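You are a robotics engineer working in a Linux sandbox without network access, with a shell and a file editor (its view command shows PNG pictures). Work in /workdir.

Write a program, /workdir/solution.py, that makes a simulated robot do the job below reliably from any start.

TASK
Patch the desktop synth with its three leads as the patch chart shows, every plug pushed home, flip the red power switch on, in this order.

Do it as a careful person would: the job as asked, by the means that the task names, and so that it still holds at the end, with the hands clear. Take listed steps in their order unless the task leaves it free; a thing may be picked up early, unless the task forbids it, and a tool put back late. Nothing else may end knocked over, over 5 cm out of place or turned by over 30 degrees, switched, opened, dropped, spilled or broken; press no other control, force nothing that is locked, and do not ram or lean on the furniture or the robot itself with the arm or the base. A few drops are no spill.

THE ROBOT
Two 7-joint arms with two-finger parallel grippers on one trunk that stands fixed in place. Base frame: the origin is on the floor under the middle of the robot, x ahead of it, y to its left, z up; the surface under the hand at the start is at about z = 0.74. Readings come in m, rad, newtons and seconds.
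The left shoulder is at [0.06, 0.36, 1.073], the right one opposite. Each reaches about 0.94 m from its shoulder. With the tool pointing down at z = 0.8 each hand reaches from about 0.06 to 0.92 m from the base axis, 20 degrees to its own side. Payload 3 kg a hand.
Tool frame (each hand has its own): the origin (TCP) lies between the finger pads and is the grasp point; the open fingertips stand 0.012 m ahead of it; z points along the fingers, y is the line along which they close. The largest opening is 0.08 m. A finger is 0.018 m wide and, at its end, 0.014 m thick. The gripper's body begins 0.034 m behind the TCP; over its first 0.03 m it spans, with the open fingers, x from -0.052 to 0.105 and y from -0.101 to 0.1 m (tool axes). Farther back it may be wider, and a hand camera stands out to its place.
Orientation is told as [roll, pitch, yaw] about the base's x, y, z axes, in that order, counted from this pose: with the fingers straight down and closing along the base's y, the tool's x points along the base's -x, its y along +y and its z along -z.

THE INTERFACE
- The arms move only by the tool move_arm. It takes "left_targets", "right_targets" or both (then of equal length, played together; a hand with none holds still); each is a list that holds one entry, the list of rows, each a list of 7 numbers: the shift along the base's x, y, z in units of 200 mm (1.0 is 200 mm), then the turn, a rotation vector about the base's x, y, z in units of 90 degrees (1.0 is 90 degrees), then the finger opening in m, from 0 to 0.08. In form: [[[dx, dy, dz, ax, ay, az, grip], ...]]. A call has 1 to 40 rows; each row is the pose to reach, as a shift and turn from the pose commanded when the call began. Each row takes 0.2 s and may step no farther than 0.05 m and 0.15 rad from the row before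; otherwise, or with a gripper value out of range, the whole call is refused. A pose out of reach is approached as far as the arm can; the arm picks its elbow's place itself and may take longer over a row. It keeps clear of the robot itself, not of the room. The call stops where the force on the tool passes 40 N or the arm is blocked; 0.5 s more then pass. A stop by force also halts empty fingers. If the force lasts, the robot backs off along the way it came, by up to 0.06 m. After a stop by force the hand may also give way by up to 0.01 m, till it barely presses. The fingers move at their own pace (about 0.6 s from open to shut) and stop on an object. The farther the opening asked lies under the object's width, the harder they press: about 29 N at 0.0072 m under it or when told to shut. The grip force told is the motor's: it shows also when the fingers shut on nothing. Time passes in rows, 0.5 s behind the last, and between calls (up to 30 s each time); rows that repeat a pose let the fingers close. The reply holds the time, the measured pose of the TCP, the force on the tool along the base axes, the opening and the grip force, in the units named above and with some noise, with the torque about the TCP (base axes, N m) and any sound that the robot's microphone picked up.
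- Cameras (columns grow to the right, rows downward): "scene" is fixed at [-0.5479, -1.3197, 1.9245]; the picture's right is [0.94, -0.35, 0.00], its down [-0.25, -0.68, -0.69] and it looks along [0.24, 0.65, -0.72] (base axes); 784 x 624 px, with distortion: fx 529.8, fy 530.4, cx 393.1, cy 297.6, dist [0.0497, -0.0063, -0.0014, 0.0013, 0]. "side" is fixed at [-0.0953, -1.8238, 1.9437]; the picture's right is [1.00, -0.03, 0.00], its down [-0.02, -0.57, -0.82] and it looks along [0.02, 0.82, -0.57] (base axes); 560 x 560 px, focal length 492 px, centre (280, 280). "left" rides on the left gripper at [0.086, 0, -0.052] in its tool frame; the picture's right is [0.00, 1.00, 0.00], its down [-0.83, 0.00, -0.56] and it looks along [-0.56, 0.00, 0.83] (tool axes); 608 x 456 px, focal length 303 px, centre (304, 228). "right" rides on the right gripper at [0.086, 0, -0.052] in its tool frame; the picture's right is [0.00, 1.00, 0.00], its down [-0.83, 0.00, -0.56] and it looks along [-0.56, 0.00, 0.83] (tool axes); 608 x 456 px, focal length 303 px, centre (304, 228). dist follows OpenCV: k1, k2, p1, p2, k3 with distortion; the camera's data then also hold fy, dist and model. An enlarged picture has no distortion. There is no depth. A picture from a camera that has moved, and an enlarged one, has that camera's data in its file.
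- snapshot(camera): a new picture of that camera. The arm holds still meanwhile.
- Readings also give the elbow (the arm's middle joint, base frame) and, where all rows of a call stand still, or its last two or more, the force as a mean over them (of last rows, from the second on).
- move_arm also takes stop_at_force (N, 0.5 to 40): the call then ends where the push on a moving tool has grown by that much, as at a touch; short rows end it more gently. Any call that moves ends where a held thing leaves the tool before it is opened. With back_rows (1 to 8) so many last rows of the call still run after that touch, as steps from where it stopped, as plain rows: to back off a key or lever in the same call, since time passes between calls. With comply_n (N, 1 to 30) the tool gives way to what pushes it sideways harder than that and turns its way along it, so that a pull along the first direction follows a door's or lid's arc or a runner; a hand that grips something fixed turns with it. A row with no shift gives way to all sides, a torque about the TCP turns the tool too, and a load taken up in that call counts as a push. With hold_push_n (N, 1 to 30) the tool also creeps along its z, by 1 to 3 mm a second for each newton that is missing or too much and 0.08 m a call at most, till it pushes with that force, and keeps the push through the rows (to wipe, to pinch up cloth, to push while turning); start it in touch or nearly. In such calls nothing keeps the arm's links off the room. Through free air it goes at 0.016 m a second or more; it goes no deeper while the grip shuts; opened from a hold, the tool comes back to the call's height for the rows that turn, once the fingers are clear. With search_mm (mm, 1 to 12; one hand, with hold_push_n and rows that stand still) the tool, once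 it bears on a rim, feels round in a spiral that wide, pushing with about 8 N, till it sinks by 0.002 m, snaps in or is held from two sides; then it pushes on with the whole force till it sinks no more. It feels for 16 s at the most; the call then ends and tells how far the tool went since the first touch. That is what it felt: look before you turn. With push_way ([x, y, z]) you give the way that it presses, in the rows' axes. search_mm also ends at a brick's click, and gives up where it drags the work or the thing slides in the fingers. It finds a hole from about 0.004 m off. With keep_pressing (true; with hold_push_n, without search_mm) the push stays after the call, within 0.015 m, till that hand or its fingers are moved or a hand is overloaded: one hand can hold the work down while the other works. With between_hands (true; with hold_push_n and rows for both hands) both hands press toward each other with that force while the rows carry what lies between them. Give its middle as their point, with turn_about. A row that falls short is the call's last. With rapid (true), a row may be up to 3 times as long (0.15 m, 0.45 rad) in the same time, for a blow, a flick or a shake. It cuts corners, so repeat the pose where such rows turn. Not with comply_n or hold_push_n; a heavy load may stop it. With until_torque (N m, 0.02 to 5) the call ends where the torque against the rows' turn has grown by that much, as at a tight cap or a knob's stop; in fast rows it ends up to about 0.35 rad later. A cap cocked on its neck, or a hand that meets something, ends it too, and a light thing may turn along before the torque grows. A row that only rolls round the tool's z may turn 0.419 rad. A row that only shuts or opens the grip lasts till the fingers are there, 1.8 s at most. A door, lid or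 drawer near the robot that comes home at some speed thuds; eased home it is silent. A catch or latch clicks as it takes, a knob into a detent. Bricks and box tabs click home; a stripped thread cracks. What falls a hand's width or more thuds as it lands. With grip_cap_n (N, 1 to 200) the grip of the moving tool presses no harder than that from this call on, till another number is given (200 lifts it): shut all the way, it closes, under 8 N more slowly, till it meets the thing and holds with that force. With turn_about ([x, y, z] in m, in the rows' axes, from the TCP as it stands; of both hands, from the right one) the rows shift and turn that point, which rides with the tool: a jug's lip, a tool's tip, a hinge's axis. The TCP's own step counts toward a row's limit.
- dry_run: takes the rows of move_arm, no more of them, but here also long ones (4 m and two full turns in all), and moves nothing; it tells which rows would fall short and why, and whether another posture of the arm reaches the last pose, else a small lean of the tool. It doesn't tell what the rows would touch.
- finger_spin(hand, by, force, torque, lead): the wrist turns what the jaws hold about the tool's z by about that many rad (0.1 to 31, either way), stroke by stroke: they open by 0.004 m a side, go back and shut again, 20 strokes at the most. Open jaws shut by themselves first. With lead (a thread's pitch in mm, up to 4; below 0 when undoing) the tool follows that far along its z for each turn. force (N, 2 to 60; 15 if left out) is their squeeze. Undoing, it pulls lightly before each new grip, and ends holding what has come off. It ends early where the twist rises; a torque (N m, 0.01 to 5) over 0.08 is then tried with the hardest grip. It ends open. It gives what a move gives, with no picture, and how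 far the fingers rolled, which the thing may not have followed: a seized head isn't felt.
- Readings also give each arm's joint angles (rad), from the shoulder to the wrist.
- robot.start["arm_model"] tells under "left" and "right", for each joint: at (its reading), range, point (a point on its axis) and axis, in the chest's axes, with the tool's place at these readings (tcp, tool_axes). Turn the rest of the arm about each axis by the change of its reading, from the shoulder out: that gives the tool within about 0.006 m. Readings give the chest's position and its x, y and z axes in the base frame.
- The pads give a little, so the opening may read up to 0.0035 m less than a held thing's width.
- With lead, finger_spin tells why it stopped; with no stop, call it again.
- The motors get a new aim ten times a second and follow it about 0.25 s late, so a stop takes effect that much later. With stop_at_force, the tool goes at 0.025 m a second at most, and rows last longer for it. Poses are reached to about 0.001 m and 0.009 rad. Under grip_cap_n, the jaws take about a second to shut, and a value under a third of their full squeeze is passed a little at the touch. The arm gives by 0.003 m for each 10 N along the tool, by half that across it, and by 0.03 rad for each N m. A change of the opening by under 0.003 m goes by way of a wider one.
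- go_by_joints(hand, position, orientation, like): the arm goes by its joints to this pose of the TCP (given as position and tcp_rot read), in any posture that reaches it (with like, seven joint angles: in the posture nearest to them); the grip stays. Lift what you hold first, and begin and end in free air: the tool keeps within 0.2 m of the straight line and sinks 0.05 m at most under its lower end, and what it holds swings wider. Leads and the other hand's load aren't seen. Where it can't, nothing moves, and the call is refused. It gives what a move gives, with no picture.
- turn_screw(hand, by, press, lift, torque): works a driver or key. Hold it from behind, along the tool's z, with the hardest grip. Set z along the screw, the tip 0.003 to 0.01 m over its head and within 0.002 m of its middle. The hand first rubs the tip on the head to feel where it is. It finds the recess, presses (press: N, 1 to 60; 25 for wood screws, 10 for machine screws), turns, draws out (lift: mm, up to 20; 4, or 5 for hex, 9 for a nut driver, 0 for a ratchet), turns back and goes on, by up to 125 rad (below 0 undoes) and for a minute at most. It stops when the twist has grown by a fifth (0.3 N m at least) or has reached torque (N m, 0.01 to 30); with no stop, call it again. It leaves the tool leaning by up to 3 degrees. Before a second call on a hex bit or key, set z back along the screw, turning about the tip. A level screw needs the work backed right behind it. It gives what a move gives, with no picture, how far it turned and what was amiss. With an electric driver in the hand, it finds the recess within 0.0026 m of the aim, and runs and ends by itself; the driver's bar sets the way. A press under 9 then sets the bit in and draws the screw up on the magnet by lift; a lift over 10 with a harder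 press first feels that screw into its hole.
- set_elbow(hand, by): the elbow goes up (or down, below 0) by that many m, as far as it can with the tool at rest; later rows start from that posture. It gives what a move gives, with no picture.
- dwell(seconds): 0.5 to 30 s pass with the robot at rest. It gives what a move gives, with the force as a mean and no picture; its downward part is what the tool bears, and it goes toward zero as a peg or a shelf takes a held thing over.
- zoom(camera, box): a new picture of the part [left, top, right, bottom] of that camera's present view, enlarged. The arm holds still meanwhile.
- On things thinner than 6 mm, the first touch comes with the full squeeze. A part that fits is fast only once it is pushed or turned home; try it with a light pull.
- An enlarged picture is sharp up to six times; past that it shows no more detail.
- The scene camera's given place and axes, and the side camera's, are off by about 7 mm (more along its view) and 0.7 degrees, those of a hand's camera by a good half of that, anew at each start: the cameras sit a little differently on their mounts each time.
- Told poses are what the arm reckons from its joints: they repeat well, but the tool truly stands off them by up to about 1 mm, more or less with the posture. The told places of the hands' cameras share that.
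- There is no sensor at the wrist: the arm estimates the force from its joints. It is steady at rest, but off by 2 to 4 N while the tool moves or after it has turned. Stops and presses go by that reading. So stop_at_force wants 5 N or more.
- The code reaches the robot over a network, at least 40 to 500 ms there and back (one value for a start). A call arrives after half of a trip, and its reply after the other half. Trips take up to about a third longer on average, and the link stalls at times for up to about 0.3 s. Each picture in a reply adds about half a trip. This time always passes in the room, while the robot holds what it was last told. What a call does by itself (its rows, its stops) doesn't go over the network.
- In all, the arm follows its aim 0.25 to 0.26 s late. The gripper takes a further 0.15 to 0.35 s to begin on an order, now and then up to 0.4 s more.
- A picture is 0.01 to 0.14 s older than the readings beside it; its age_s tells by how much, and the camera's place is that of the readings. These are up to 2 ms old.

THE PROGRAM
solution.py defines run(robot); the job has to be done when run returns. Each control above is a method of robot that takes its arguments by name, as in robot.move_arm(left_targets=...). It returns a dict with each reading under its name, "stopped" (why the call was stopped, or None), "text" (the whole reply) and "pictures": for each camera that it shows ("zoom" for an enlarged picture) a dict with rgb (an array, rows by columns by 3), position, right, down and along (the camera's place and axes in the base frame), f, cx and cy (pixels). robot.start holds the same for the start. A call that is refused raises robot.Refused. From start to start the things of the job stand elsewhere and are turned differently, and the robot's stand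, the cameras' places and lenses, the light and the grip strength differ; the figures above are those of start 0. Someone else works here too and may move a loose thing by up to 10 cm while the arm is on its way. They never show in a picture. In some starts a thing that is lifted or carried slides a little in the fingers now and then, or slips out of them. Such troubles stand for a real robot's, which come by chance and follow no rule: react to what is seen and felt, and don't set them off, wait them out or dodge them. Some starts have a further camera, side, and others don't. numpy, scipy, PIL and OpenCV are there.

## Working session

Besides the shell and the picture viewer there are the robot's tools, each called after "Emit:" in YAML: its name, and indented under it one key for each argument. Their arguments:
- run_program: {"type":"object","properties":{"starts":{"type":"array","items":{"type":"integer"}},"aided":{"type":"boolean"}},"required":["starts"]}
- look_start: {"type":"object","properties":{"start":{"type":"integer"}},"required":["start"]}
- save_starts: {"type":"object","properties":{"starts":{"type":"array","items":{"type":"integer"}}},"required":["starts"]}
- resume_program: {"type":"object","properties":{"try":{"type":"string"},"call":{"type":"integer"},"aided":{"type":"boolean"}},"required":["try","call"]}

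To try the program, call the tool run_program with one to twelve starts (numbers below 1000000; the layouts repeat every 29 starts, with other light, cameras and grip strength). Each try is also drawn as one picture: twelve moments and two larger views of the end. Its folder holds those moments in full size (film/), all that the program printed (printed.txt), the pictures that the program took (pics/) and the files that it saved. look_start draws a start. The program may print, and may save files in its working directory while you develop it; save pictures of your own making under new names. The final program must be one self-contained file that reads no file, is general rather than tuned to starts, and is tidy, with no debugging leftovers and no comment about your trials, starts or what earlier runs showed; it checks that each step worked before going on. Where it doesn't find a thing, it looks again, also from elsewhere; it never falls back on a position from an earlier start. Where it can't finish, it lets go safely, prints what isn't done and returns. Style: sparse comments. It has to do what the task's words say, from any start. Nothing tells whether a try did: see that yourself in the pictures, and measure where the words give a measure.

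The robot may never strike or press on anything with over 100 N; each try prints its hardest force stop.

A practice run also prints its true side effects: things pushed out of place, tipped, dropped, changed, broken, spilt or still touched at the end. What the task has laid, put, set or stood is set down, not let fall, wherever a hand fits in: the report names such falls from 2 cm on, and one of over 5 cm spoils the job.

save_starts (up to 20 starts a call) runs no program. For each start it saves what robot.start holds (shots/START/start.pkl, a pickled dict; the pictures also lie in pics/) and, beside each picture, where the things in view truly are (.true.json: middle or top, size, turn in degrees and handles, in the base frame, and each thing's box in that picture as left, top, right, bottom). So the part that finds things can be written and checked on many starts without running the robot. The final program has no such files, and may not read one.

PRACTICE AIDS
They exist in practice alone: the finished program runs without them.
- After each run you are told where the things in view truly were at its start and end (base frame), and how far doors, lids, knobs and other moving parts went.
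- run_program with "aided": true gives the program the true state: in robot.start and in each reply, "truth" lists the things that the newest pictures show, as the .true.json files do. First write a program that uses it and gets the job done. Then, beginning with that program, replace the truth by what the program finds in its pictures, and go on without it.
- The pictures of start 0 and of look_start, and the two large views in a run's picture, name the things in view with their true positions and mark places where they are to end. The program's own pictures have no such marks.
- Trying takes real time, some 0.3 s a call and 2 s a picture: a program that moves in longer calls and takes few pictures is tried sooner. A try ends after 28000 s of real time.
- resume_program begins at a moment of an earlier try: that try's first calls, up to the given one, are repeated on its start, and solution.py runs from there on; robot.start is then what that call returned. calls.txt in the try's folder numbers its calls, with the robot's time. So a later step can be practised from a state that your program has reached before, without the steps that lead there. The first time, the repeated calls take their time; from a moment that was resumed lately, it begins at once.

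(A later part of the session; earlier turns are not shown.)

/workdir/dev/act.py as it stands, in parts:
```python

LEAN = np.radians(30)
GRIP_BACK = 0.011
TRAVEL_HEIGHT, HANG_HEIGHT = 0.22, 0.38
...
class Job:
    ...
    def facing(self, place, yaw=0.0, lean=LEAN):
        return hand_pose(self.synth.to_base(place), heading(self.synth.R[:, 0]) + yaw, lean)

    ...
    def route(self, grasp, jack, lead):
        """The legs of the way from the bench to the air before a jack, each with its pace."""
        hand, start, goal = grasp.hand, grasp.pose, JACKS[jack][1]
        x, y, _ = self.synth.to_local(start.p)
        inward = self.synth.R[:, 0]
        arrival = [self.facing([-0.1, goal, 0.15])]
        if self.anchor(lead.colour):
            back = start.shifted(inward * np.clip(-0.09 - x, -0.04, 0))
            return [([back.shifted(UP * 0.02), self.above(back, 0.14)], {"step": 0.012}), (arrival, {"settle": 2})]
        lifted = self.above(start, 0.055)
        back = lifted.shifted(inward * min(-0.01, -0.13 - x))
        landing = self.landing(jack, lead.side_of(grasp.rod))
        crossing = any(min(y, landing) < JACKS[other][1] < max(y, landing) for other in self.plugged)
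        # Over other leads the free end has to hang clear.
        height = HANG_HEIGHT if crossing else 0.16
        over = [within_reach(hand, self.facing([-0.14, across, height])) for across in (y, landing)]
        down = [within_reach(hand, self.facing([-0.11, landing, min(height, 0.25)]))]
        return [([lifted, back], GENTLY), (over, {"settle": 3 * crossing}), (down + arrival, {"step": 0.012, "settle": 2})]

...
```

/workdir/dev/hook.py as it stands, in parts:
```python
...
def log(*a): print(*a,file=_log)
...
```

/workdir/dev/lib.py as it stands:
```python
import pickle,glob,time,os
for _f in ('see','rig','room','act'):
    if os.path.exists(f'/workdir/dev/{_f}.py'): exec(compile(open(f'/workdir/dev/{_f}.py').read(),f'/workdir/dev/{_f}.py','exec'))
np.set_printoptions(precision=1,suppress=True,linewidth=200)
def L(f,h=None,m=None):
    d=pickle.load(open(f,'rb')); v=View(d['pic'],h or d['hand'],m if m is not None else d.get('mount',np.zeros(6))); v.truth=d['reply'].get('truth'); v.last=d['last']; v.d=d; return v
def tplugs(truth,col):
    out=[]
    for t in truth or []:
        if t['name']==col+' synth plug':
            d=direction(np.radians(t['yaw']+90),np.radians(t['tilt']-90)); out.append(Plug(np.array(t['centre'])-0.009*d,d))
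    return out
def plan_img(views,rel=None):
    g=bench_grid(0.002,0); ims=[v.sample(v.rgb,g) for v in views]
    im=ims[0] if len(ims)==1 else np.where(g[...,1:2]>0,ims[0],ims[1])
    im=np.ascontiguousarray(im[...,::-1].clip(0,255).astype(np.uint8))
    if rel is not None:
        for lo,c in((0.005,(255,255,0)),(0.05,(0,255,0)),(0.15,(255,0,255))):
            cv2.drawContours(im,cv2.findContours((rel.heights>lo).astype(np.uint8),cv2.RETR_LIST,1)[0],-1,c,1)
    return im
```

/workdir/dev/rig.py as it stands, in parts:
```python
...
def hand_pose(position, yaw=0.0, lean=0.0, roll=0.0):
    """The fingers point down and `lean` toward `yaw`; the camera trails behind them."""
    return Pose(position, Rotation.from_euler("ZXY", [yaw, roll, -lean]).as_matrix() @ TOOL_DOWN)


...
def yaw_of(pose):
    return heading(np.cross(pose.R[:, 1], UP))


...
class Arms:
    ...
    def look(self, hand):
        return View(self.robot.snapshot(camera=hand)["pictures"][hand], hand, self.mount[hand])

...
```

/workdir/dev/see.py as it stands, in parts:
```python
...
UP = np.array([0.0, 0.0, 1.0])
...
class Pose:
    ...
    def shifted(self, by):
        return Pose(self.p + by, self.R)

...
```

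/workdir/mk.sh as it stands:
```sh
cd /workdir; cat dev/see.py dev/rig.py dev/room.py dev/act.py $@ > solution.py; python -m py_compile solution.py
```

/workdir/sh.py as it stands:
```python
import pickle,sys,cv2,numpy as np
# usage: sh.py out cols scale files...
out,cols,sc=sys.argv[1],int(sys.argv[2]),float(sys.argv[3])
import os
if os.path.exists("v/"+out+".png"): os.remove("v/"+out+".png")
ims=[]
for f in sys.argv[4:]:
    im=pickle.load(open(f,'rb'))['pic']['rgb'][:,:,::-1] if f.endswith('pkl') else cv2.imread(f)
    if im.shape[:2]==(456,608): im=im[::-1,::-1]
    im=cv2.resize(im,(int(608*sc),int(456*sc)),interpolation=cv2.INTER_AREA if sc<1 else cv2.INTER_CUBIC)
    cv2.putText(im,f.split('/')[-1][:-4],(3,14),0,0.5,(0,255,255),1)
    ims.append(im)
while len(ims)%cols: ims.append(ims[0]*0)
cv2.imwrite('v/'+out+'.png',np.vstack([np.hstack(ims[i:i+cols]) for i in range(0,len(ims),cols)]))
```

View /workdir/start0/pics/000_scene.png

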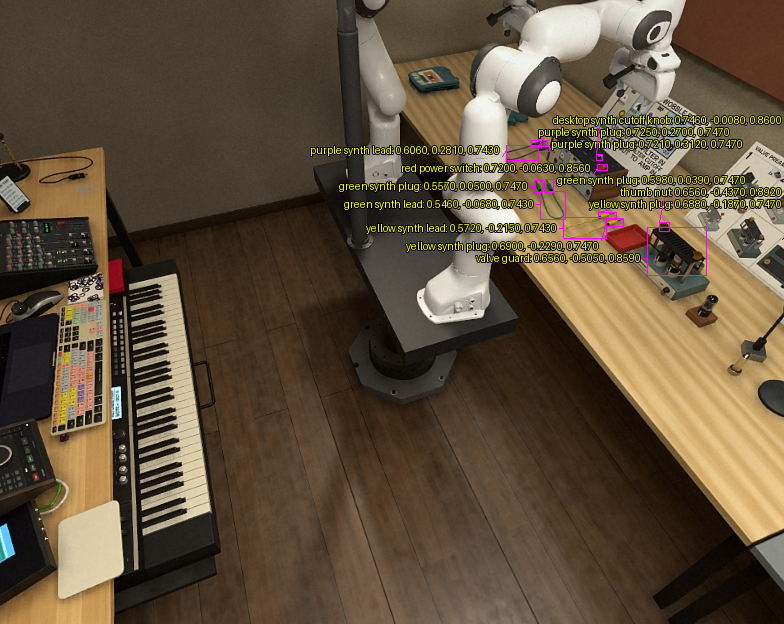

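```bash
cd /workdir && python - <<'E'
s=open('dev/act.py').read()
s=s.replace("LEAN = np.radians(30)\n","LEAN, CARRY_LEAN = np.radians([30, 10])\n")
s=s.replace("""        back = lifted.shifted(inward * min(-0.01, -0.13 - x))
""","""        back = hand_pose(lifted.p + inward * min(-0.01, -0.13 - x) + 0.018 * UP, yaw_of(start), CARRY_LEAN)
""")
s=s.replace("self.facing([-0.14, across, height])) for across","self.facing([-0.14, across, height], lean=CARRY_LEAN)) for across")
open('dev/act.py','w').write(s)
E
python dev/k2.py
```

```text
0 gR 0.4>0.4 m6:0.53 q5 0.7 | yR 0.4>0.2 m6:0.33 q5 0.7 | pL 0.5>0.2 m6:0.34 q5 0.9 | gR 1.8>0.4 m7:0.27 q5 0.8 | pL 0.5>0.5 m6:0.54 q5 0.7 | yR 0.5>0.5 m6:0.57 q5 0.7 1s
1 gR 0.4>0.4 m6:0.64 q5 0.8 | yR 0.8>0.3 m6:0.27 q5 0.7 | pR 0.4>0.4 m7:0.33 q5 1.1 | gR 0.6>0.3 m7:0.28 q5 0.9 | pL 0.3>0.3 m2:0.48 q5 0.3 | yR 0.4>0.4 m6:0.57 q5 0.7 1s
2 gR 0.7>0.5 m6:0.56 q5 0.9 | yR 0.2>0.2 m6:0.23 q5 0.6 | p none | gR 0.8>0.4 m7:0.23 q5 1.0 | pL 0.3>0.3 m2:0.41 q5 0.2 | yR 0.5>0.5 m6:0.55 q5 0.8 1s
3 gR 0.3>0.3 m2:0.61 q5 0.6 | yR 0.2>0.2 m6:0.40 q5 0.5 | pL 0.3>0.3 m2:0.58 q5 1.0 | gR 0.8>0.3 m7:0.31 q5 0.7 | pL 0.4>0.4 m6:0.59 q5 0.6 | yR 0.4>0.4 m2:0.62 q5 0.5 1s
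4 gR 0.3>0.3 m6:0.70 q5 0.5 | yR 0.3>0.3 m6:0.60 q5 0.9 | pL 0.2>0.2 m6:0.43 q5 0.7 | gR 1.6>0.4 m7:0.31 q5 0.8 | pL 0.4>0.4 m6:0.58 q5 0.6 | yR 0.5>0.5 m6:0.57 q5 0.7 1s
5 gR 0.4>0.4 m4:0.63 q5 1.0 | yR 0.4>0.4 m7:0.45 q5 1.0 | pL 0.5>0.5 m6:0.16 q5 0.9 | gL 0.2>0.2 m6:0.46 q5 0.2 | pL 0.4>0.4 m6:0.62 q5 0.6 | yR 0.5>0.5 m6:0.58 q5 0.6 2s
6 gR 0.4>0.4 m2:0.63 q5 0.6 | yR 0.4>0.3 m6:0.45 q5 0.6 | pL 0.2>0.2 m6:0.51 q5 0.9 | gL 0.2>0.2 m6:0.44 q5 0.2 | pL 0.4>0.4 m6:0.59 q5 0.8 | yR 0.4>0.4 m2:0.54 q5 0.4 1s
7 gR 0.3>0.3 m2:0.67 q5 0.4 | yR 0.3>0.3 m2:0.63 q5 0.9 | pL 1.0>0.4 m6:0.31 q5 0.7 | gR 0.3>0.3 m7:0.30 q5 0.9 | pL 0.4>0.4 m2:0.59 q5 0.3 | yR 0.4>0.4 m6:0.63 q5 0.6 1s
8 gR 0.4>0.4 m6:0.62 q5 0.6 | yR 0.2>0.2 m6:0.61 q5 0.8 | pL 0.2>0.2 m6:0.46 q5 0.8 | gR 1.0>0.4 m7:0.32 q5 0.8 | pL 0.4>0.4 m2:0.60 q5 0.3 | yR 0.5>0.5 m6:0.56 q5 0.8 1s
9 gR 0.3>0.3 m6:0.74 q5 0.5 | yR 0.3>0.3 m4:0.46 q5 0.7 | pL 0.4>0.2 m6:0.41 q5 0.8 | gL 0.2>0.2 m6:0.43 q5 0.2 | pL 0.4>0.4 m6:0.59 q5 0.6 | yR 0.5>0.5 m6:0.57 q5 0.7 1s
10 gR 0.2>0.2 m2:0.66 q5 0.2 | yR 0.4>0.2 m6:0.45 q5 0.5 | pL 0.3>0.3 m6:0.26 q5 0.5 | gR 0.3>0.3 m7:0.34 q5 0.9 | pL 0.3>0.3 m2:0.50 q5 0.2 | yR 0.4>0.4 m6:0.64 q5 0.5 1s
11 gR 0.4>0.4 m6:0.32 q5 0.6 | yR 0.5>0.3 m6:0.36 q5 0.7 | pR 1.1>0.6 m7:0.42 q5 1.1 | gR 2.9>0.5 m7:0.21 q5 0.9 | pL 0.4>0.4 m6:0.57 q5 0.6 | yR 0.6>0.6 m6:0.50 q5 0.9 2s
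12 gR 0.3>0.3 m2:0.53 q5 0.3 | yL 0.2>0.2 m2:0.35 q5 0.5 | pL 0.2>0.2 m2:0.62 q5 0.7 | gR 0.3>0.3 m7:0.21 q5 0.9 | pL 0.4>0.4 m6:0.62 q5 0.6 | yR 0.4>0.4 m2:0.47 q5 0.4 1s
13 gR 0.3>0.3 m2:0.60 q5 0.3 | yR 0.3>0.3 m2:0.52 q5 0.8 | pL 0.7>0.2 m6:0.30 q5 0.9 | gR 0.5>0.3 m7:0.26 q5 0.8 | pL 0.5>0.5 m6:0.53 q5 0.7 | yR 0.4>0.4 m2:0.60 q5 0.6 1s
14 gR 0.3>0.3 m2:0.70 q5 0.6 | yR 1.2>0.3 m6:0.46 q5 0.7 | pR 0.5>0.3 m6:0.61 q5 1.0 | gR 1.1>0.4 m7:0.26 q5 0.8 | pL 0.4>0.4 m6:0.63 q5 0.5 | yR 0.5>0.5 m6:0.58 q5 0.7 2s
```

```bash
cd /workdir && sh mk.sh dev/hook.py
```

```text
(no output)
```

Emit:
run_program:
  starts: [0,9,1,10]
  aided: true

```text
start 0: the program ran to its end; ended at 435 s after 217 calls; force stops 0; side effects: none; picture: runs/008_start0/film.png
truly, at the start (base frame, m): yellow synth lead middle [0.572, -0.215, 0.743]; yellow synth plug middle [0.688, -0.187, 0.747], turned -87.0 degrees; yellow synth plug middle [0.69, -0.229, 0.747], turned -87.0 degrees; green synth lead middle [0.546, -0.068, 0.743]; green synth plug middle [0.557, 0.05, 0.747], turned -16.0 degrees; green synth plug middle [0.598, 0.039, 0.747], turned -16.0 degrees; purple synth lead middle [0.606, 0.281, 0.743]; purple synth plug middle [0.721, 0.312, 0.747], turned -85.0 degrees; purple synth plug middle [0.725, 0.27, 0.747], turned -85.0 degrees; red power switch middle [0.72, -0.063, 0.856], turned to -14.0 degrees (shut -14.0, open 14.0); thumb nut middle [0.656, -0.437, 0.892], turned -90.0 degrees; valve guard middle [0.656, -0.505, 0.859], turned -90.0 degrees; desktop synth cutoff knob middle [0.746, -0.008, 0.86], turned to 75.0 degrees (shut -140.0, open 140.0)
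truly, at the end (base frame, m): yellow synth lead middle [0.575, 0.062, 0.776]; yellow synth plug middle [0.671, -0.012, 0.814], turned -92.0 degrees; yellow synth plug middle [0.674, 0.14, 0.774], turned -90.0 degrees; green synth lead middle [0.56, 0.02, 0.777]; green synth plug middle [0.673, 0.081, 0.774], turned -91.0 degrees; green synth plug middle [0.67, -0.047, 0.814], turned -91.0 degrees; purple synth lead middle [0.572, -0.008, 0.774]; purple synth plug middle [0.67, -0.078, 0.774], turned -92.0 degrees; purple synth plug middle [0.672, 0.05, 0.814], turned -91.0 degrees; red power switch middle [0.721, -0.063, 0.856], turned to 13.7 degrees (shut -14.0, open 14.0); thumb nut middle [0.656, -0.437, 0.892], turned -90.0 degrees; desktop synth tune knob middle [0.749, 0.154, 0.86], turned to -20.0 degrees (shut -140.0, open 140.0); desktop synth speed knob middle [0.748, 0.099, 0.86], turned to 40.0 degrees (shut -140.0, open 140.0); desktop synth volume knob middle [0.747, 0.044, 0.86], turned to -60.0 degrees (shut -140.0, open 140.0); valve guard middle [0.656, -0.505, 0.859], turned -90.0 degrees; valve middle [0.656, -0.479, 0.828], turned -90.0 degrees
truly, parts that move: red power switch turns from -14 (shut) to 14 (open) degrees: -14 at the start, -14 to 14 on the way, 13.7 at the end; desktop synth cutoff knob turns from -140 (shut) to 140 (open) degrees: 75 at the start, 75 to 75 on the way, 75 at the end; desktop synth tune knob turns from -140 (shut) to 140 (open) degrees: -20 at the start, -20 to -20 on the way, -20 at the end; desktop synth speed knob turns from -140 (shut) to 140 (open) degrees: 40 at the start, 40 to 40 on the way, 40 at the end; desktop synth volume knob turns from -140 (shut) to 140 (open) degrees: -60 at the start, -60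 to -60 on the way, -60 at the end

start 9: the program ran to its end; ended at 655 s after 350 calls; force stops 1, the hardest at 40 N; side effects: none; picture: runs/008_start9/film.png
truly, at the start (base frame, m): yellow synth lead middle [0.654, -0.315, 0.743]; yellow synth plug middle [0.742, -0.272, 0.747], turned -49.0 degrees; yellow synth plug middle [0.77, -0.303, 0.747], turned -49.0 degrees; green synth lead middle [0.66, -0.159, 0.743]; green synth plug middle [0.588, -0.064, 0.747], turned 27.0 degrees; green synth plug middle [0.625, -0.045, 0.747], turned 27.0 degrees; purple synth lead middle [0.617, 0.219, 0.743]; purple synth plug middle [0.73, 0.255, 0.747], turned -83.0 degrees; purple synth plug middle [0.735, 0.213, 0.747], turned -83.0 degrees; red power switch middle [0.724, -0.122, 0.857], turned to -14.0 degrees (shut -14.0, open 14.0); thumb nut middle [0.606, -0.487, 0.892], turned -90.0 degrees; desktop synth tune knob middle [0.784, 0.089, 0.86], turned to -20.0 degrees (shut -140.0, open 140.0); desktop synth speed knob middle [0.775, 0.035, 0.86], turned to 40.0 degrees (shut -140.0, open 140.0); desktop synth cutoff knob middle [0.758, -0.071, 0.86], turned to 75.0 degrees (shut -140.0, open 140.0); desktop synth volume knob middle [0.766, -0.02, 0.86], turned to -60.0 degrees (shut -140.0, open 140.0)
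truly, at the end (base frame, m): yellow synth lead middle [0.577, 0.147, 0.753]; yellow synth plug middle [0.709, 0.087, 0.774], turned -100.0 degrees; yellow synth plug middle [0.492, 0.042, 0.747], turned -169.0 degrees; green synth lead middle [0.639, -0.074, 0.751]; green synth plug middle [0.699, 0.028, 0.774], turned -100.0 degrees; green synth plug middle [0.643, -0.033, 0.747], turned 15.0 degrees; purple synth lead middle [0.519, -0.116, 0.75]; purple synth plug middle [0.673, -0.129, 0.774], turned -100.0 degrees; purple synth plug middle [0.464, -0.257, 0.747], turned 173.0 degrees; red power switch middle [0.724, -0.121, 0.856], turned to -14.0 degrees (shut -14.0, open 14.0); thumb nut middle [0.606, -0.487, 0.892], turned -90.0 degrees
truly, parts that move: red power switch turns from -14 (shut) to 14 (open) degrees: -14 at the start, -14 to -14 on the way, -14 at the end; desktop synth tune knob turns from -140 (shut) to 140 (open) degrees: -20 at the start, -20 to -20 on the way, -20 at the end; desktop synth speed knob turns from -140 (shut) to 140 (open) degrees: 40 at the start, 40 to 40 on the way, 40 at the end; desktop synth cutoff knob turns from -140 (shut) to 140 (open) degrees: 75 at the start, 75 to 75 on the way, 75 at the end; desktop synth volume knob turns from -140 (shut) to 140 (open) degrees: -60 at the start, -60 to -60 on the way, -60 at the end
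Stopped: the green lead can't be got at
Not done: the green plug in FILTER CUTOFF, the purple plug in AMP IN, the yellow plug in FILTER IN, the power switch

start 1: the program ran to its end; ended at 745 s after 329 calls; force stops 0; side effects: none; picture: runs/008_start1/film.png
truly, at the start (base frame, m): yellow synth lead middle [0.549, -0.27, 0.743]; yellow synth plug middle [0.627, -0.18, 0.747], turned -51.0 degrees; yellow synth plug middle [0.653, -0.213, 0.747], turned -51.0 degrees; green synth lead middle [0.581, -0.162, 0.743]; green synth plug middle [0.59, -0.054, 0.747], turned 0.0 degrees; green synth plug middle [0.633, -0.054, 0.747], turned 0.0 degrees; purple synth lead middle [0.519, 0.26, 0.743]; purple synth plug middle [0.626, 0.208, 0.747], turned -127.0 degrees; purple synth plug middle [0.601, 0.174, 0.747], turned -127.0 degrees; red power switch middle [0.785, -0.148, 0.856], turned to -14.0 degrees (shut -14.0, open 14.0); thumb nut middle [0.606, -0.487, 0.892], turned -90.0 degrees; desktop synth tune knob middle [0.807, 0.071, 0.86], turned to -20.0 degrees (shut -140.0, open 140.0); desktop synth speed knob middle [0.808, 0.016, 0.86], turned to 40.0 degrees (shut -140.0, open 140.0); desktop synth volume knob middle [0.808, -0.039, 0.86], turned to -60.0 degrees (shut -140.0, open 140.0); valve guard middle [0.606, -0.555, 0.859], turned -90.0 degrees; valve middle [0.606, -0.529, 0.828], turned -90.0 degrees
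truly, at the end (base frame, m): yellow synth lead middle [0.637, -0.027, 0.781]; yellow synth plug middle [0.735, -0.098, 0.814], turned -89.0 degrees; yellow synth plug middle [0.733, 0.054, 0.774], turned -89.0 degrees; green synth lead middle [0.626, -0.061, 0.77]; green synth plug middle [0.734, -0.006, 0.774], turned -89.0 degrees; green synth plug middle [0.735, -0.133, 0.814], turned -89.0 degrees; purple synth lead middle [0.637, -0.096, 0.773]; purple synth plug middle [0.736, -0.164, 0.774], turned -90.0 degrees; purple synth plug middle [0.734, -0.036, 0.814], turned -89.0 degrees; red power switch middle [0.787, -0.148, 0.856], turned to 13.7 degrees (shut -14.0, open 14.0); thumb nut middle [0.606, -0.487, 0.892], turned -90.0 degrees; desktop synth cutoff knob middle [0.809, -0.091, 0.86], turned to 75.0 degrees (shut -140.0, open 140.0); desktop synth tune knob middle [0.807, 0.071, 0.86], turned to -20.0 degrees (shut -140.0, open 140.0); scrap tray middle [0.62, -0.375, 0.754], turned -88.0 degrees; desktop synth volume knob middle [0.808, -0.039, 0.86], turned to -60.0 degrees (shut -140.0, open 140.0); valve guard middle [0.606, -0.555, 0.859], turned -90.0 degrees
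truly, parts that move: red power switch turns from -14 (shut) to 14 (open) degrees: -14 at the start, -14 to 14 on the way, 13.7 at the end; desktop synth tune knob turns from -140 (shut) to 140 (open) degrees: -20 at the start, -20 to -20 on the way, -20 at the end; desktop synth speed knob turns from -140 (shut) to 140 (open) degrees: 40 at the start, 40 to 40 on the way, 40 at the end; desktop synth volume knob turns from -140 (shut) to 140 (open) degrees: -60 at the start, -60 to -60 on the way, -60 at the end; desktop synth cutoff knob turns from -140 (shut) to 140 (open) degrees: 75 at the start, 75 to 75 on the way, 75 at the end; preamp gain knob turns from -140 (shut) to 140 (open) degrees: -140 at the start, -140 to -140 on the way, -140 at the end

start 10: the program ran to its end; ended at 793 s after 338 calls; force stops 0; side effects: none; picture: runs/008_start10/film.png
truly, at the start (base frame, m): yellow synth lead middle [0.592, -0.18, 0.743]; yellow synth plug middle [0.711, -0.171, 0.747], turned -96.0 degrees; yellow synth plug middle [0.707, -0.212, 0.747], turned -95.0 degrees; green synth lead middle [0.643, -0.002, 0.743]; green synth plug middle [0.654, 0.116, 0.747], turned -16.0 degrees; green synth plug middle [0.695, 0.105, 0.747], turned -16.0 degrees; purple synth lead middle [0.563, 0.301, 0.743]; purple synth plug middle [0.681, 0.283, 0.747], turned -109.0 degrees; purple synth plug middle [0.667, 0.243, 0.747], turned -109.0 degrees; red power switch middle [0.824, -0.088, 0.856], turned to -14.0 degrees (shut -14.0, open 14.0); thumb nut middle [0.656, -0.437, 0.892], turned -90.0 degrees
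truly, at the end (base frame, m): yellow synth lead middle [0.668, 0.022, 0.776]; yellow synth plug middle [0.771, -0.042, 0.814], turned -86.0 degrees; yellow synth plug middle [0.758, 0.11, 0.774], turned -85.0 degrees; green synth lead middle [0.659, -0.021, 0.775]; green synth plug middle [0.764, 0.051, 0.774], turned -85.0 degrees; green synth plug middle [0.774, -0.077, 0.814], turned -86.0 degrees; purple synth lead middle [0.672, -0.047, 0.773]; purple synth plug middle [0.776, -0.108, 0.774], turned -86.0 degrees; purple synth plug middle [0.765, 0.02, 0.814], turned -85.0 degrees; red power switch middle [0.826, -0.088, 0.856], turned to 13.8 degrees (shut -14.0, open 14.0); thumb nut middle [0.656, -0.437, 0.892], turned -90.0 degrees; desktop synth tune knob middle [0.832, 0.131, 0.86], turned to -20.0 degrees (shut -140.0, open 140.0); valve guard middle [0.656, -0.505, 0.859], turned -90.0 degrees; valve middle [0.656, -0.479, 0.828], turned -90.0 degrees; scrap tray middle [0.67, -0.325, 0.754], turned -88.0 degrees; desktop synth speed knob middle [0.836, 0.076, 0.86], turned to 40.0 degrees (shut -140.0, open 140.0)
truly, parts that move: red power switch turns from -14 (shut) to 14 (open) degrees: -14 at the start, -14 to 14 on the way, 13.8 at the end; desktop synth tune knob turns from -140 (shut) to 140 (open) degrees: -20 at the start, -20 to -20 on the way, -20 at the end; desktop synth speed knob turns from -140 (shut) to 140 (open) degrees: 40 at the start, 40 to 40 on the way, 40 at the end; desktop synth volume knob turns from -140 (shut) to 140 (open) degrees: -60 at the start, -60 to -60 on the way, -60 at the end; desktop synth cutoff knob turns from -140 (shut) to 140 (open) degrees: 75 at the start, 75 to 75 on the way, 75 at the end; preamp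 gain knob turns from -140 (shut) to 140 (open) degrees: -140 at the start, -140 to -140 on the way, -140 at the end
```

```bash
cd /workdir; grep '^#' runs/008_start9/log.txt | tr -s ' ' | cut -c1-190 | head -120
```

```text
# 5 SETBACK the chart can't be read study_chart
# 29 t46 inspect green -> green ['P[-96, -82, 8]126/-0', 'P[-63, -57, 8]126/-0'] cable19
# 29 t46 best_grasp -> None
# 29 t46 best_grasp -> G(left P[-96, -82, 8]126/-0 skew180 lean30 op28 c0.4)
# 29 t46 open_place LFO OUT -> [-169, -103, 18]-54
# 47 t86 inspect green -> green ['P[-155, -107, 8]150/-0', 'P[-62, -57, 8]127/-0'] cable21
# 47 t86 best_grasp -> G(right P[-155, -107, 8]150/-0 skew0 lean30 op28 c0.3)
# 47 t86 landing LFO OUT -> -0.0550
# 63 t128 fit_held_plug green -> P[-70, 37, 55]-0/1 1.2551367
# 66 t135 enter right LFO OUT -> True
# 67 push<insert !! ['heard: snap']
# 75 t147 inspect yellow -> yellow ['P[96, -262, 9]54/-0', 'P[130, -287, 9]54/-0'] cable21
# 75 t147 best_grasp -> None
# 75 t147 best_grasp -> G(right P[130, -287, 9]54/-0 skew0 lean0 op28 c0.0)
# 75 t147 open_place OSC OUT -> [-65, -275, 15]54
# 86 put_down<fetch !! ['stopped in row 7 (right hand): the force on the tool passed its limit at 40 N (the readings are from after the stop); the commanded pose is now the me']
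# 94 t192 inspect yellow -> yellow ['P[-56, -250, 9]59/-0', 'P[-67, -279, 9]24/-0'] cable16
# 94 t192 best_grasp -> G(right P[-67, -279, 9]24/-0 skew0 lean30 op28 c0.0)
# 94 t192 landing OSC OUT -> 0.1550
# 102 patch !! ['right hand out of reach, approached as far as the arm can: row 5 (row 5: joint 5, 6 at its end (1 is at the shoulder); short by 0.018 m and 0.017 rad)']
# 102 SETBACK the lead is caught patch
# 102 t216 resting_place yellow -> [-120, -270, 18]0
# 109 clear_hands<survey !! ['right hand out of reach, approached as far as the arm can: row 2 (row 2: joint 5, 6 at its end (1 is at the shoulder); short by 0.009 m and 0.035 rad)']
# 114 t238 inspect yellow -> yellow ['P[-78, -249, 8]31/-7', 'P[-105, -270, 8]179/0'] cable12
# 114 t238 best_grasp -> G(right P[-78, -249, 8]31/-7 skew0 lean30 op28 c0.0)
# 114 t238 landing OSC OUT -> 0.0950
# 119 pick<patch !! ["stopped in row 3 (right hand): the force on the tool changed by as much as was asked; the commanded pose now lies on the row's line, as far along as t"]
# 122 SETBACK the hand met something pick<patch
# 127 t262 inspect yellow -> yellow ['P[-83, -248, 9]28/-0', 'P[-107, -269, 9]-1/0'] cable8
# 127 t262 best_grasp -> G(right P[-107, -269, 9]-1/0 skew0 lean30 op28 c0.0)
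# 127 t262 landing OSC OUT -> 0.1550
# 147 t314 fit_held_plug yellow -> P[-66, 95, 102]0/-1 0.770813
# 151 t316 fit_held_plug yellow -> P[-65, 95, 103]0/-2 0.76554704
# 155 t318 fit_held_plug yellow -> P[-66, 94, 103]0/-2 0.758481
# 155 SETBACK the yellow plug doesn't go into OSC OUT insert<patch
# 155 t318 resting_place yellow -> [-150, 34, 15]0
# 165 t338 inspect yellow -> yellow ['P[-136, 35, 8]-1/0', 'P[-110, 56, 8]34/-0'] cable14
# 165 t338 best_grasp -> G(right P[-136, 35, 8]-1/0 skew0 lean30 op28 c0.0)
# 165 t338 landing OSC OUT -> 0.1550
# 183 t377 fit_held_plug yellow -> P[-69, 95, 102]-0/1 0.75262225
# 187 t379 fit_held_plug yellow -> P[-67, 95, 103]0/-0 0.83101845
# 191 t381 fit_held_plug yellow -> P[-67, 95, 103]-0/0 0.8491533
# 191 SETBACK the yellow plug doesn't go into OSC OUT insert<patch
# 191 t381 resting_place yellow -> [-120, 35, 16]-0
# 204 t405 inspect yellow -> yellow ['P[-80, 56, 7]33/-7', 'P[-109, 36, 7]0/0'] cable12
# 204 t405 best_grasp -> G(right P[-109, 36, 7]0/0 skew0 lean30 op28 c0.0)
# 204 t405 landing OSC OUT -> 0.1550
# 219 t437 fit_held_plug yellow -> P[-65, 94, 101]-0/0 0.82865
# 223 t439 fit_held_plug yellow -> P[-77, 95, 99]0/10 0.84219027
# 227 t441 fit_held_plug yellow -> P[-78, 95, 100]0/9 0.8499212
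# 227 SETBACK the yellow plug doesn't go into OSC OUT insert<patch
# 227 t441 resting_place yellow -> [-120, 35, 15]-0
# 237 t461 inspect yellow -> yellow ['P[-106, 36, 8]-0/-0', 'P[-77, 56, 8]34/-0'] cable13
# 237 t461 best_grasp -> G(left P[-106, 36, 8]-0/-0 skew0 lean30 op28 c0.1)
# 237 t461 landing OSC OUT -> 0.1550
# 252 t496 fit_held_plug yellow -> P[-66, 96, 54]-0/0 1.313138
# 255 t503 enter left OSC OUT -> True
# 257 push<insert !! ['heard: snap']
# 265 t516 inspect purple -> purple ['P[-28, 256, 7]19/0', 'P[-14, 216, 7]20/0'] cable20
# 265 t516 best_grasp -> G(left P[-28, 256, 7]19/0 skew-10 lean30 op32 c0.6)
# 265 t516 landing FILTER OUT -> -0.1840
# 283 t566 fit_held_plug purple -> P[-66, -124, 55]0/0 1.2909768
# 286 t572 enter left FILTER OUT -> True
# 298 t590 standing_out LFO OUT green -> -0.0018
# 298 t590 standing_out OSC OUT yellow -> -0.0004
# 298 t590 standing_out FILTER OUT purple -> 0.0098
# 304 t600 standing_out LFO OUT green -> -0.0021
# 304 t600 standing_out OSC OUT yellow -> -0.0014
# 304 t600 standing_out FILTER OUT purple -> 0.0097
# 313 push<press_home !! ['heard: snap', "stopped in row 9 (right hand): the force on the tool changed by as much as was asked; the commanded pose now lies on the row's line, as far along as
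# 321 t632 inspect green -> green ['P[-47, -44, 8]115/-0'] cable16
# 321 t632 best_grasp -> None
# 321 t632 best_grasp -> None
# 321 SETBACK the green lead can't be got at fetch<patch
# 325 t635 inspect green -> green ['P[-47, -45, 7]115/-0'] cable17
# 325 t635 best_grasp -> None
# 325 t635 best_grasp -> None
# 325 SETBACK the green lead can't be got at fetch<patch
# 329 t638 inspect green -> green ['P[-47, -45, 8]115/0'] cable16
# 329 t638 best_grasp -> None
# 329 t638 best_grasp -> None
# 329 SETBACK the green lead can't be got at fetch<patch
# 333 t641 inspect green -> green ['P[-47, -44, 8]115/-0'] cable17
# 333 t641 best_grasp -> None
# 333 t641 best_grasp -> None
# 333 SETBACK the green lead can't be got at fetch<patch
# 337 t644 inspect green -> green ['P[-46, -45, 7]115/-0'] cable17
# 337 t644 best_grasp -> None
# 337 t644 best_grasp -> None
# 337 SETBACK the green lead can't be got at fetch<patch
# 341 t647 inspect green -> green ['P[-47, -44, 8]115/0'] cable16
# 341 t647 best_grasp -> None
# 341 t647 best_grasp -> None
# 341 SETBACK the green lead can't be got at fetch<patch
# 345 t650 inspect green -> green ['P[-47, -44, 8]114/-0'] cable17
# 345 t650 best_grasp -> None
# 345 t650 best_grasp -> None
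# 345 SETBACK the green lead can't be got at fetch<patch
# 349 t652 inspect green -> green ['P[-46, -45, 7]115/-0'] cable19
# 349 t652 best_grasp -> None
# 349 t652 best_grasp -> None
# 349 SETBACK the green lead can't be got at fetch<patch
```

View /workdir/runs/008_start0/film.png

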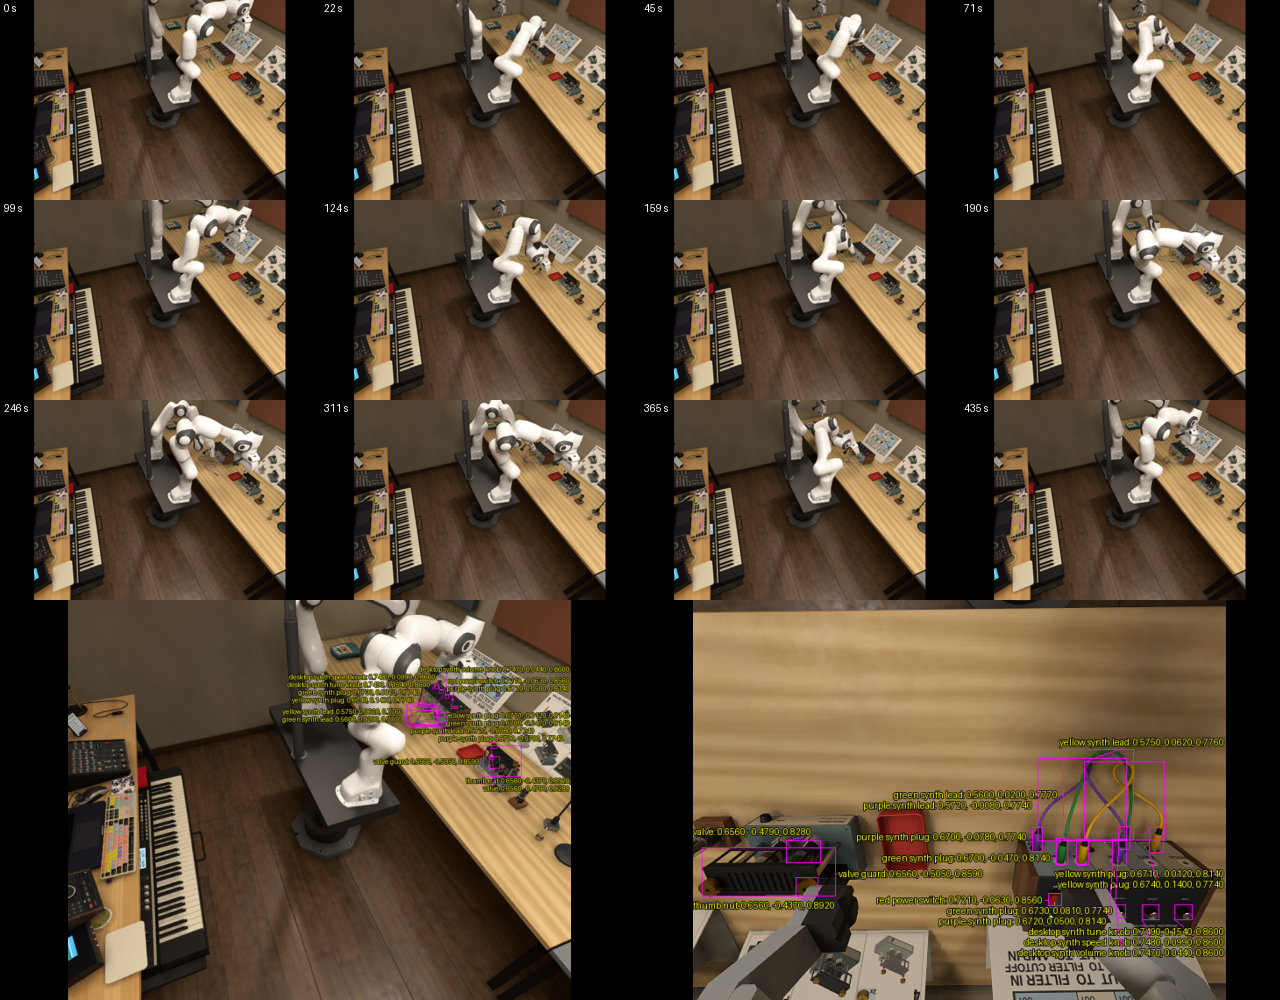

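```bash
cd /workdir && cat > key.sh <<'E'
# key lines of runs
for r in "$@"; do echo "== $r"; grep '^#' runs/$r/log.txt | tr -s ' ' | sed -e 's/the force on the tool changed by as much as was asked.*/FSTOP/' -e 's/out of reach, approached as far as the arm can//' -e 's/(1 is at the shoulder)//' -e 's/^# //' | grep -vE 'enter .* True|landing' | awk '/standing_out/{s=s" "$NF; n=$1; next} {if(s){print n,"out",s; s=""} print} END{if(s)print n,"out",s}' | cut -c1-150; done
E
sh key.sh 008_start0 008_start1 008_start10
```

```text
== 008_start0
24 t36 inspect green -> green ['P[-126, -9, 7]75/1', 'P[-85, -20, 7]75/0'] cable20
24 t36 best_grasp -> G(right P[-126, -9, 7]75/1 skew0 lean30 op28 c0.0)
43 t80 fit_held_plug green -> P[-67, 35, 53]0/2 1.3625935
47 push<insert !! ['heard: snap']
55 t99 inspect yellow -> yellow ['P[7, -277, 8]5/0', 'P[3, -235, 8]5/0'] cable23
55 t99 best_grasp -> G(right P[7, -277, 8]5/0 skew0 lean30 op28 c0.0)
71 t147 fit_held_plug yellow -> P[-66, 95, 52]-0/0 1.3940382
75 push<insert !! ['heard: snap']
83 t166 inspect purple -> purple ['P[32, 225, 6]6/0', 'P[27, 267, 6]7/0'] cable22
83 t166 best_grasp -> G(left P[27, 267, 6]7/0 skew0 lean30 op28 c0.1)
101 t217 fit_held_plug purple -> P[-66, -124, 54]0/1 1.1850275
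106 push<insert !! ['heard: snap']
114 t236 inspect green -> green ['P[-68, -58, 7]-33/0'] cable22
114 t236 best_grasp -> G(left P[-68, -58, 7]-33/0 skew0 lean30 op28 c0.1)
128 t266 fit_held_plug green -> P[-67, -92, 95]0/-0 1.3021531
132 push<insert !! ['heard: snap']
140 t284 inspect purple -> purple ['P[-161, -272, 7]-74/0'] cable23
140 t284 best_grasp -> G(left P[-161, -272, 7]-74/0 skew0 lean30 op28 c0.1)
157 t319 fit_held_plug purple -> P[-67, 6, 94]-0/-0 1.2459905
161 push<insert !! ['heard: snap']
169 t337 inspect yellow -> yellow ['P[-254, 238, 7]112/0'] cable22
169 t337 best_grasp -> G(right P[-254, 238, 7]112/0 skew0 lean30 op28 c0.0)
185 t371 fit_held_plug yellow -> P[-67, -58, 93]0/2 1.4427288
189 push<insert !! ['heard: snap']
206 out  -0.0002 -0.0005 inf 0.0007 0.0000 0.0003 -0.0008 -0.0014 -0.0014 0.0012 0.0003 0.0007
212 switch_on !! ['heard: click', "stopped in row 24 (right hand): FSTOP
== 008_start1
24 t40 inspect green -> green ['P[-151, -22, 7]89/1', 'P[-109, -23, 7]89/1'] cable19
24 t40 best_grasp -> G(right P[-151, -22, 7]89/1 skew0 lean30 op28 c0.0)
41 t83 fit_held_plug green -> P[-69, 35, 54]-0/1 1.4221432
45 push<insert !! ['heard: snap']
53 t103 inspect yellow -> yellow ['P[-124, -146, 7]38/0', 'P[-98, -179, 7]38/0'] cable21
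53 t103 best_grasp -> G(right P[-98, -179, 7]38/0 skew0 lean30 op28 c0.0)
72 t158 fit_held_plug yellow -> P[-66, 95, 53]-0/0 1.4186208
76 push<insert !! ['heard: snap']
84 t179 inspect purple -> purple ['P[-143, 223, 6]-41/0', 'P[-119, 254, 6]-37/-0'] cable19
84 t179 best_grasp -> G(left P[-119, 254, 6]-37/-0 skew0 lean30 op28 c0.1)
104 t230 fit_held_plug purple -> P[-67, -130, 124]0/0 1.2921808
108 push<insert !! ['heard: snap']
116 t254 inspect green -> green ['P[-92, -54, 7]-36/0'] cable22
116 t254 best_grasp -> G(right P[-92, -54, 7]-36/0 skew0 lean30 op28 c0.0)
127 SETBACK the synth isn't in sight locate_synth<confirm_synth
127 t280 resting_place green -> [-120, -55, 16]-21
137 t298 inspect green -> green ['P[-106, -64, 7]-44/0'] cable23
137 t298 best_grasp -> G(left P[-106, -64, 7]-44/0 skew0 lean30 op28 c0.1)
153 t330 fit_held_plug green -> P[-69, -98, 113]0/-0 1.3554547
157 push<insert !! ['heard: snap']
165 t351 inspect purple -> purple ['P[-224, -286, 7]-100/0'] cable21
165 t351 best_grasp -> G(left P[-224, -286, 7]-100/0 skew0 lean30 op28 c0.2)
183 t393 fit_held_plug purple -> P[-69, 5, 93]0/-0 1.2687907
187 push<insert !! ['heard: snap']
195 t413 inspect yellow -> yellow ['P[-190, 230, 6]90/-0'] cable21
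195 t413 best_grasp -> G(right P[-190, 230, 6]90/-0 skew0 lean30 op28 c0.0)
206 SETBACK the synth isn't in sight locate_synth<confirm_synth
206 t442 resting_place yellow -> [-120, 215, 16]28
217 t472 inspect yellow -> yellow ['P[-101, 227, 7]54/-6'] cable23
217 t472 best_grasp -> G(right P[-101, 227, 7]54/-6 skew0 lean30 op28 c0.0)
230 SETBACK the synth isn't in sight locate_synth<confirm_synth
230 t503 resting_place yellow -> [-120, 215, 16]28
241 t533 inspect yellow -> yellow ['P[-98, 224, 7]53/-0'] cable21
241 t533 best_grasp -> G(right P[-98, 224, 7]53/-0 skew0 lean18 op28 c0.2)
252 SETBACK the synth isn't in sight locate_synth<confirm_synth
252 t560 resting_place yellow -> [-120, 215, 15]28
263 t589 inspect yellow -> yellow ['P[-95, 218, 7]57/-0'] cable23
263 t589 best_grasp -> G(right P[-95, 218, 7]57/-0 skew0 lean30 op28 c0.0)
275 SETBACK the synth isn't in sight locate_synth<confirm_synth
275 t620 resting_place yellow -> [-120, 215, 16]28
286 t649 inspect yellow -> yellow ['P[-93, 220, 7]51/-6'] cable23
286 t649 best_grasp -> G(right P[-93, 220, 7]51/-6 skew0 lean30 op28 c0.0)
304 t691 fit_held_plug yellow -> P[-66, -59, 95]0/-9 1.3877813
308 push<insert !! ['heard: snap']
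318 out  -0.0021 -0.0019 -0.0016 0.0006 -0.0002 -0.0001
324 switch_on !! ['heard: click']
== 008_start10
24 t44 inspect green -> green ['P[-75, 86, 7]69/0', 'P[-115, 100, 7]70/0'] cable19
24 t44 best_grasp -> G(right P[-115, 100, 7]70/0 skew0 lean30 op28 c0.0)
40 t90 fit_held_plug green -> P[-66, 35, 53]0/1 1.3954234
44 push<insert !! ['heard: snap']
52 t112 inspect yellow -> yellow ['P[-94, -222, 7]-11/0', 'P[-86, -181, 7]-11/0'] cable23
52 t112 best_grasp -> G(right P[-94, -222, 7]-11/0 skew0 lean30 op28 c0.0)
67 t161 fit_held_plug yellow -> P[-66, 95, 54]-0/0 1.4275367
71 push<insert !! ['heard: snap']
79 t184 inspect purple -> purple ['P[-96, 238, 7]-27/0', 'P[-80, 276, 7]-24/0'] cable20
79 t184 best_grasp -> G(left P[-80, 276, 7]-24/0 skew0 lean30 op28 c0.1)
99 t238 fit_held_plug purple -> P[-68, -127, 124]0/1 1.3571784
103 push<insert !! ['heard: snap']
111 t264 inspect green -> green ['P[-46, -11, 6]-4/0'] cable21
111 t264 best_grasp -> G(right P[-46, -11, 6]-4/0 skew0 lean30 op28 c0.0)
122 SETBACK the synth isn't in sight locate_synth<confirm_synth
122 t291 resting_place green -> [-120, -55, 16]-21
132 t311 inspect green -> green ['P[-90, -74, 6]-46/0'] cable22
132 t311 best_grasp -> G(right P[-90, -74, 6]-46/0 skew0 lean18 op28 c0.3)
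145 SETBACK the synth isn't in sight locate_synth<confirm_synth
145 t346 resting_place green -> [-120, -55, 15]-21
155 t366 inspect green -> green ['P[-91, -77, 6]-46/1'] cable23
155 t366 best_grasp -> G(left P[-91, -77, 6]-46/1 skew0 lean30 op28 c0.1)
165 patch !! ['left hand : row 7 (row 7: joint 1 at its end ; short by 0.005 m and 0.087 rad)']
165 SETBACK the lead is caught patch
165 t394 resting_place green -> [-120, -55, 15]-21
175 t413 inspect green -> green ['P[-93, -78, 6]-47/0'] cable21
175 t413 best_grasp -> G(right P[-93, -78, 6]-47/0 skew0 lean30 op28 c0.1)
187 SETBACK the synth isn't in sight locate_synth<confirm_synth
187 t444 resting_place green -> [-120, -55, 15]-21
197 t464 inspect green -> green ['P[-93, -77, 6]-46/1'] cable21
197 t464 best_grasp -> G(left P[-93, -77, 6]-46/1 skew0 lean18 op28 c0.3)
211 SETBACK the synth has moved confirm_synth<insert
211 t502 resting_place green -> [-120, -55, 15]-21
221 t522 inspect green -> green ['P[-103, -81, 6]-47/1'] cable22
221 t522 best_grasp -> G(left P[-103, -81, 6]-47/1 skew0 lean30 op28 c0.1)
232 SETBACK the synth has moved confirm_synth<insert
232 t551 resting_place green -> [-120, -55, 16]-21
242 t571 inspect green -> green ['P[-101, -81, 6]-47/0'] cable20
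242 t571 best_grasp -> G(right P[-101, -81, 6]-47/0 skew10 lean30 op32 c0.5)
258 t607 fit_held_plug green -> P[-66, -92, 94]0/0 1.4291065
262 push<insert !! ['heard: snap']
270 t630 inspect purple -> purple ['P[-222, -283, 6]-99/0'] cable23
270 t630 best_grasp -> G(left P[-222, -283, 6]-99/0 skew0 lean30 op28 c0.1)
284 t666 fit_held_plug purple -> P[-67, 5, 93]0/-1 1.2363541
288 push<insert !! ['heard: snap']
296 t689 inspect yellow -> yellow ['P[-186, 237, 6]88/-0'] cable21
296 t689 best_grasp -> G(right P[-186, 237, 6]88/-0 skew0 lean30 op28 c0.0)
312 t730 fit_held_plug yellow -> P[-65, -58, 92]0/-0 1.3561406
316 push<insert !! ['heard: snap']
325 out  -0.0020 -0.0001 -0.0007 -0.0004 0.0006 -0.0003
333 switch_on !! ['heard: click']
```

```bash
cd /workdir && grep -h confirm_synth runs/008_start1/log.txt | grep snapshot | tr '\n' ';' | sed 's/snapshot//g;s/confirm_synth<insert//g'; echo; grep -h confirm_synth runs/008_start10/log.txt | grep snapshot | tr '\n' ';' | sed 's/snapshot//g;s/confirm_synth<insert//g'; python sh.py a 3 0.7 runs/008_start1/p{125,127,204,206}.pkl runs/008_start10/p{209,211}.pkl
```

```text
35  right ;67  right ;97  left ;99  right ;125  right ;127  left ;146  left ;148  right ;176  left ;204  right ;206  left ;228  right ;230  left ;250  right ;252  left ;273  right ;275  left ;296  right ;
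34  right ;62  right ;92  left ;94  right ;120  right ;122  left ;143  right ;145  left ;185  right ;187  left ;209  left ;211  right ;230  left ;232  right ;251  right ;279  left ;305  right ;
```

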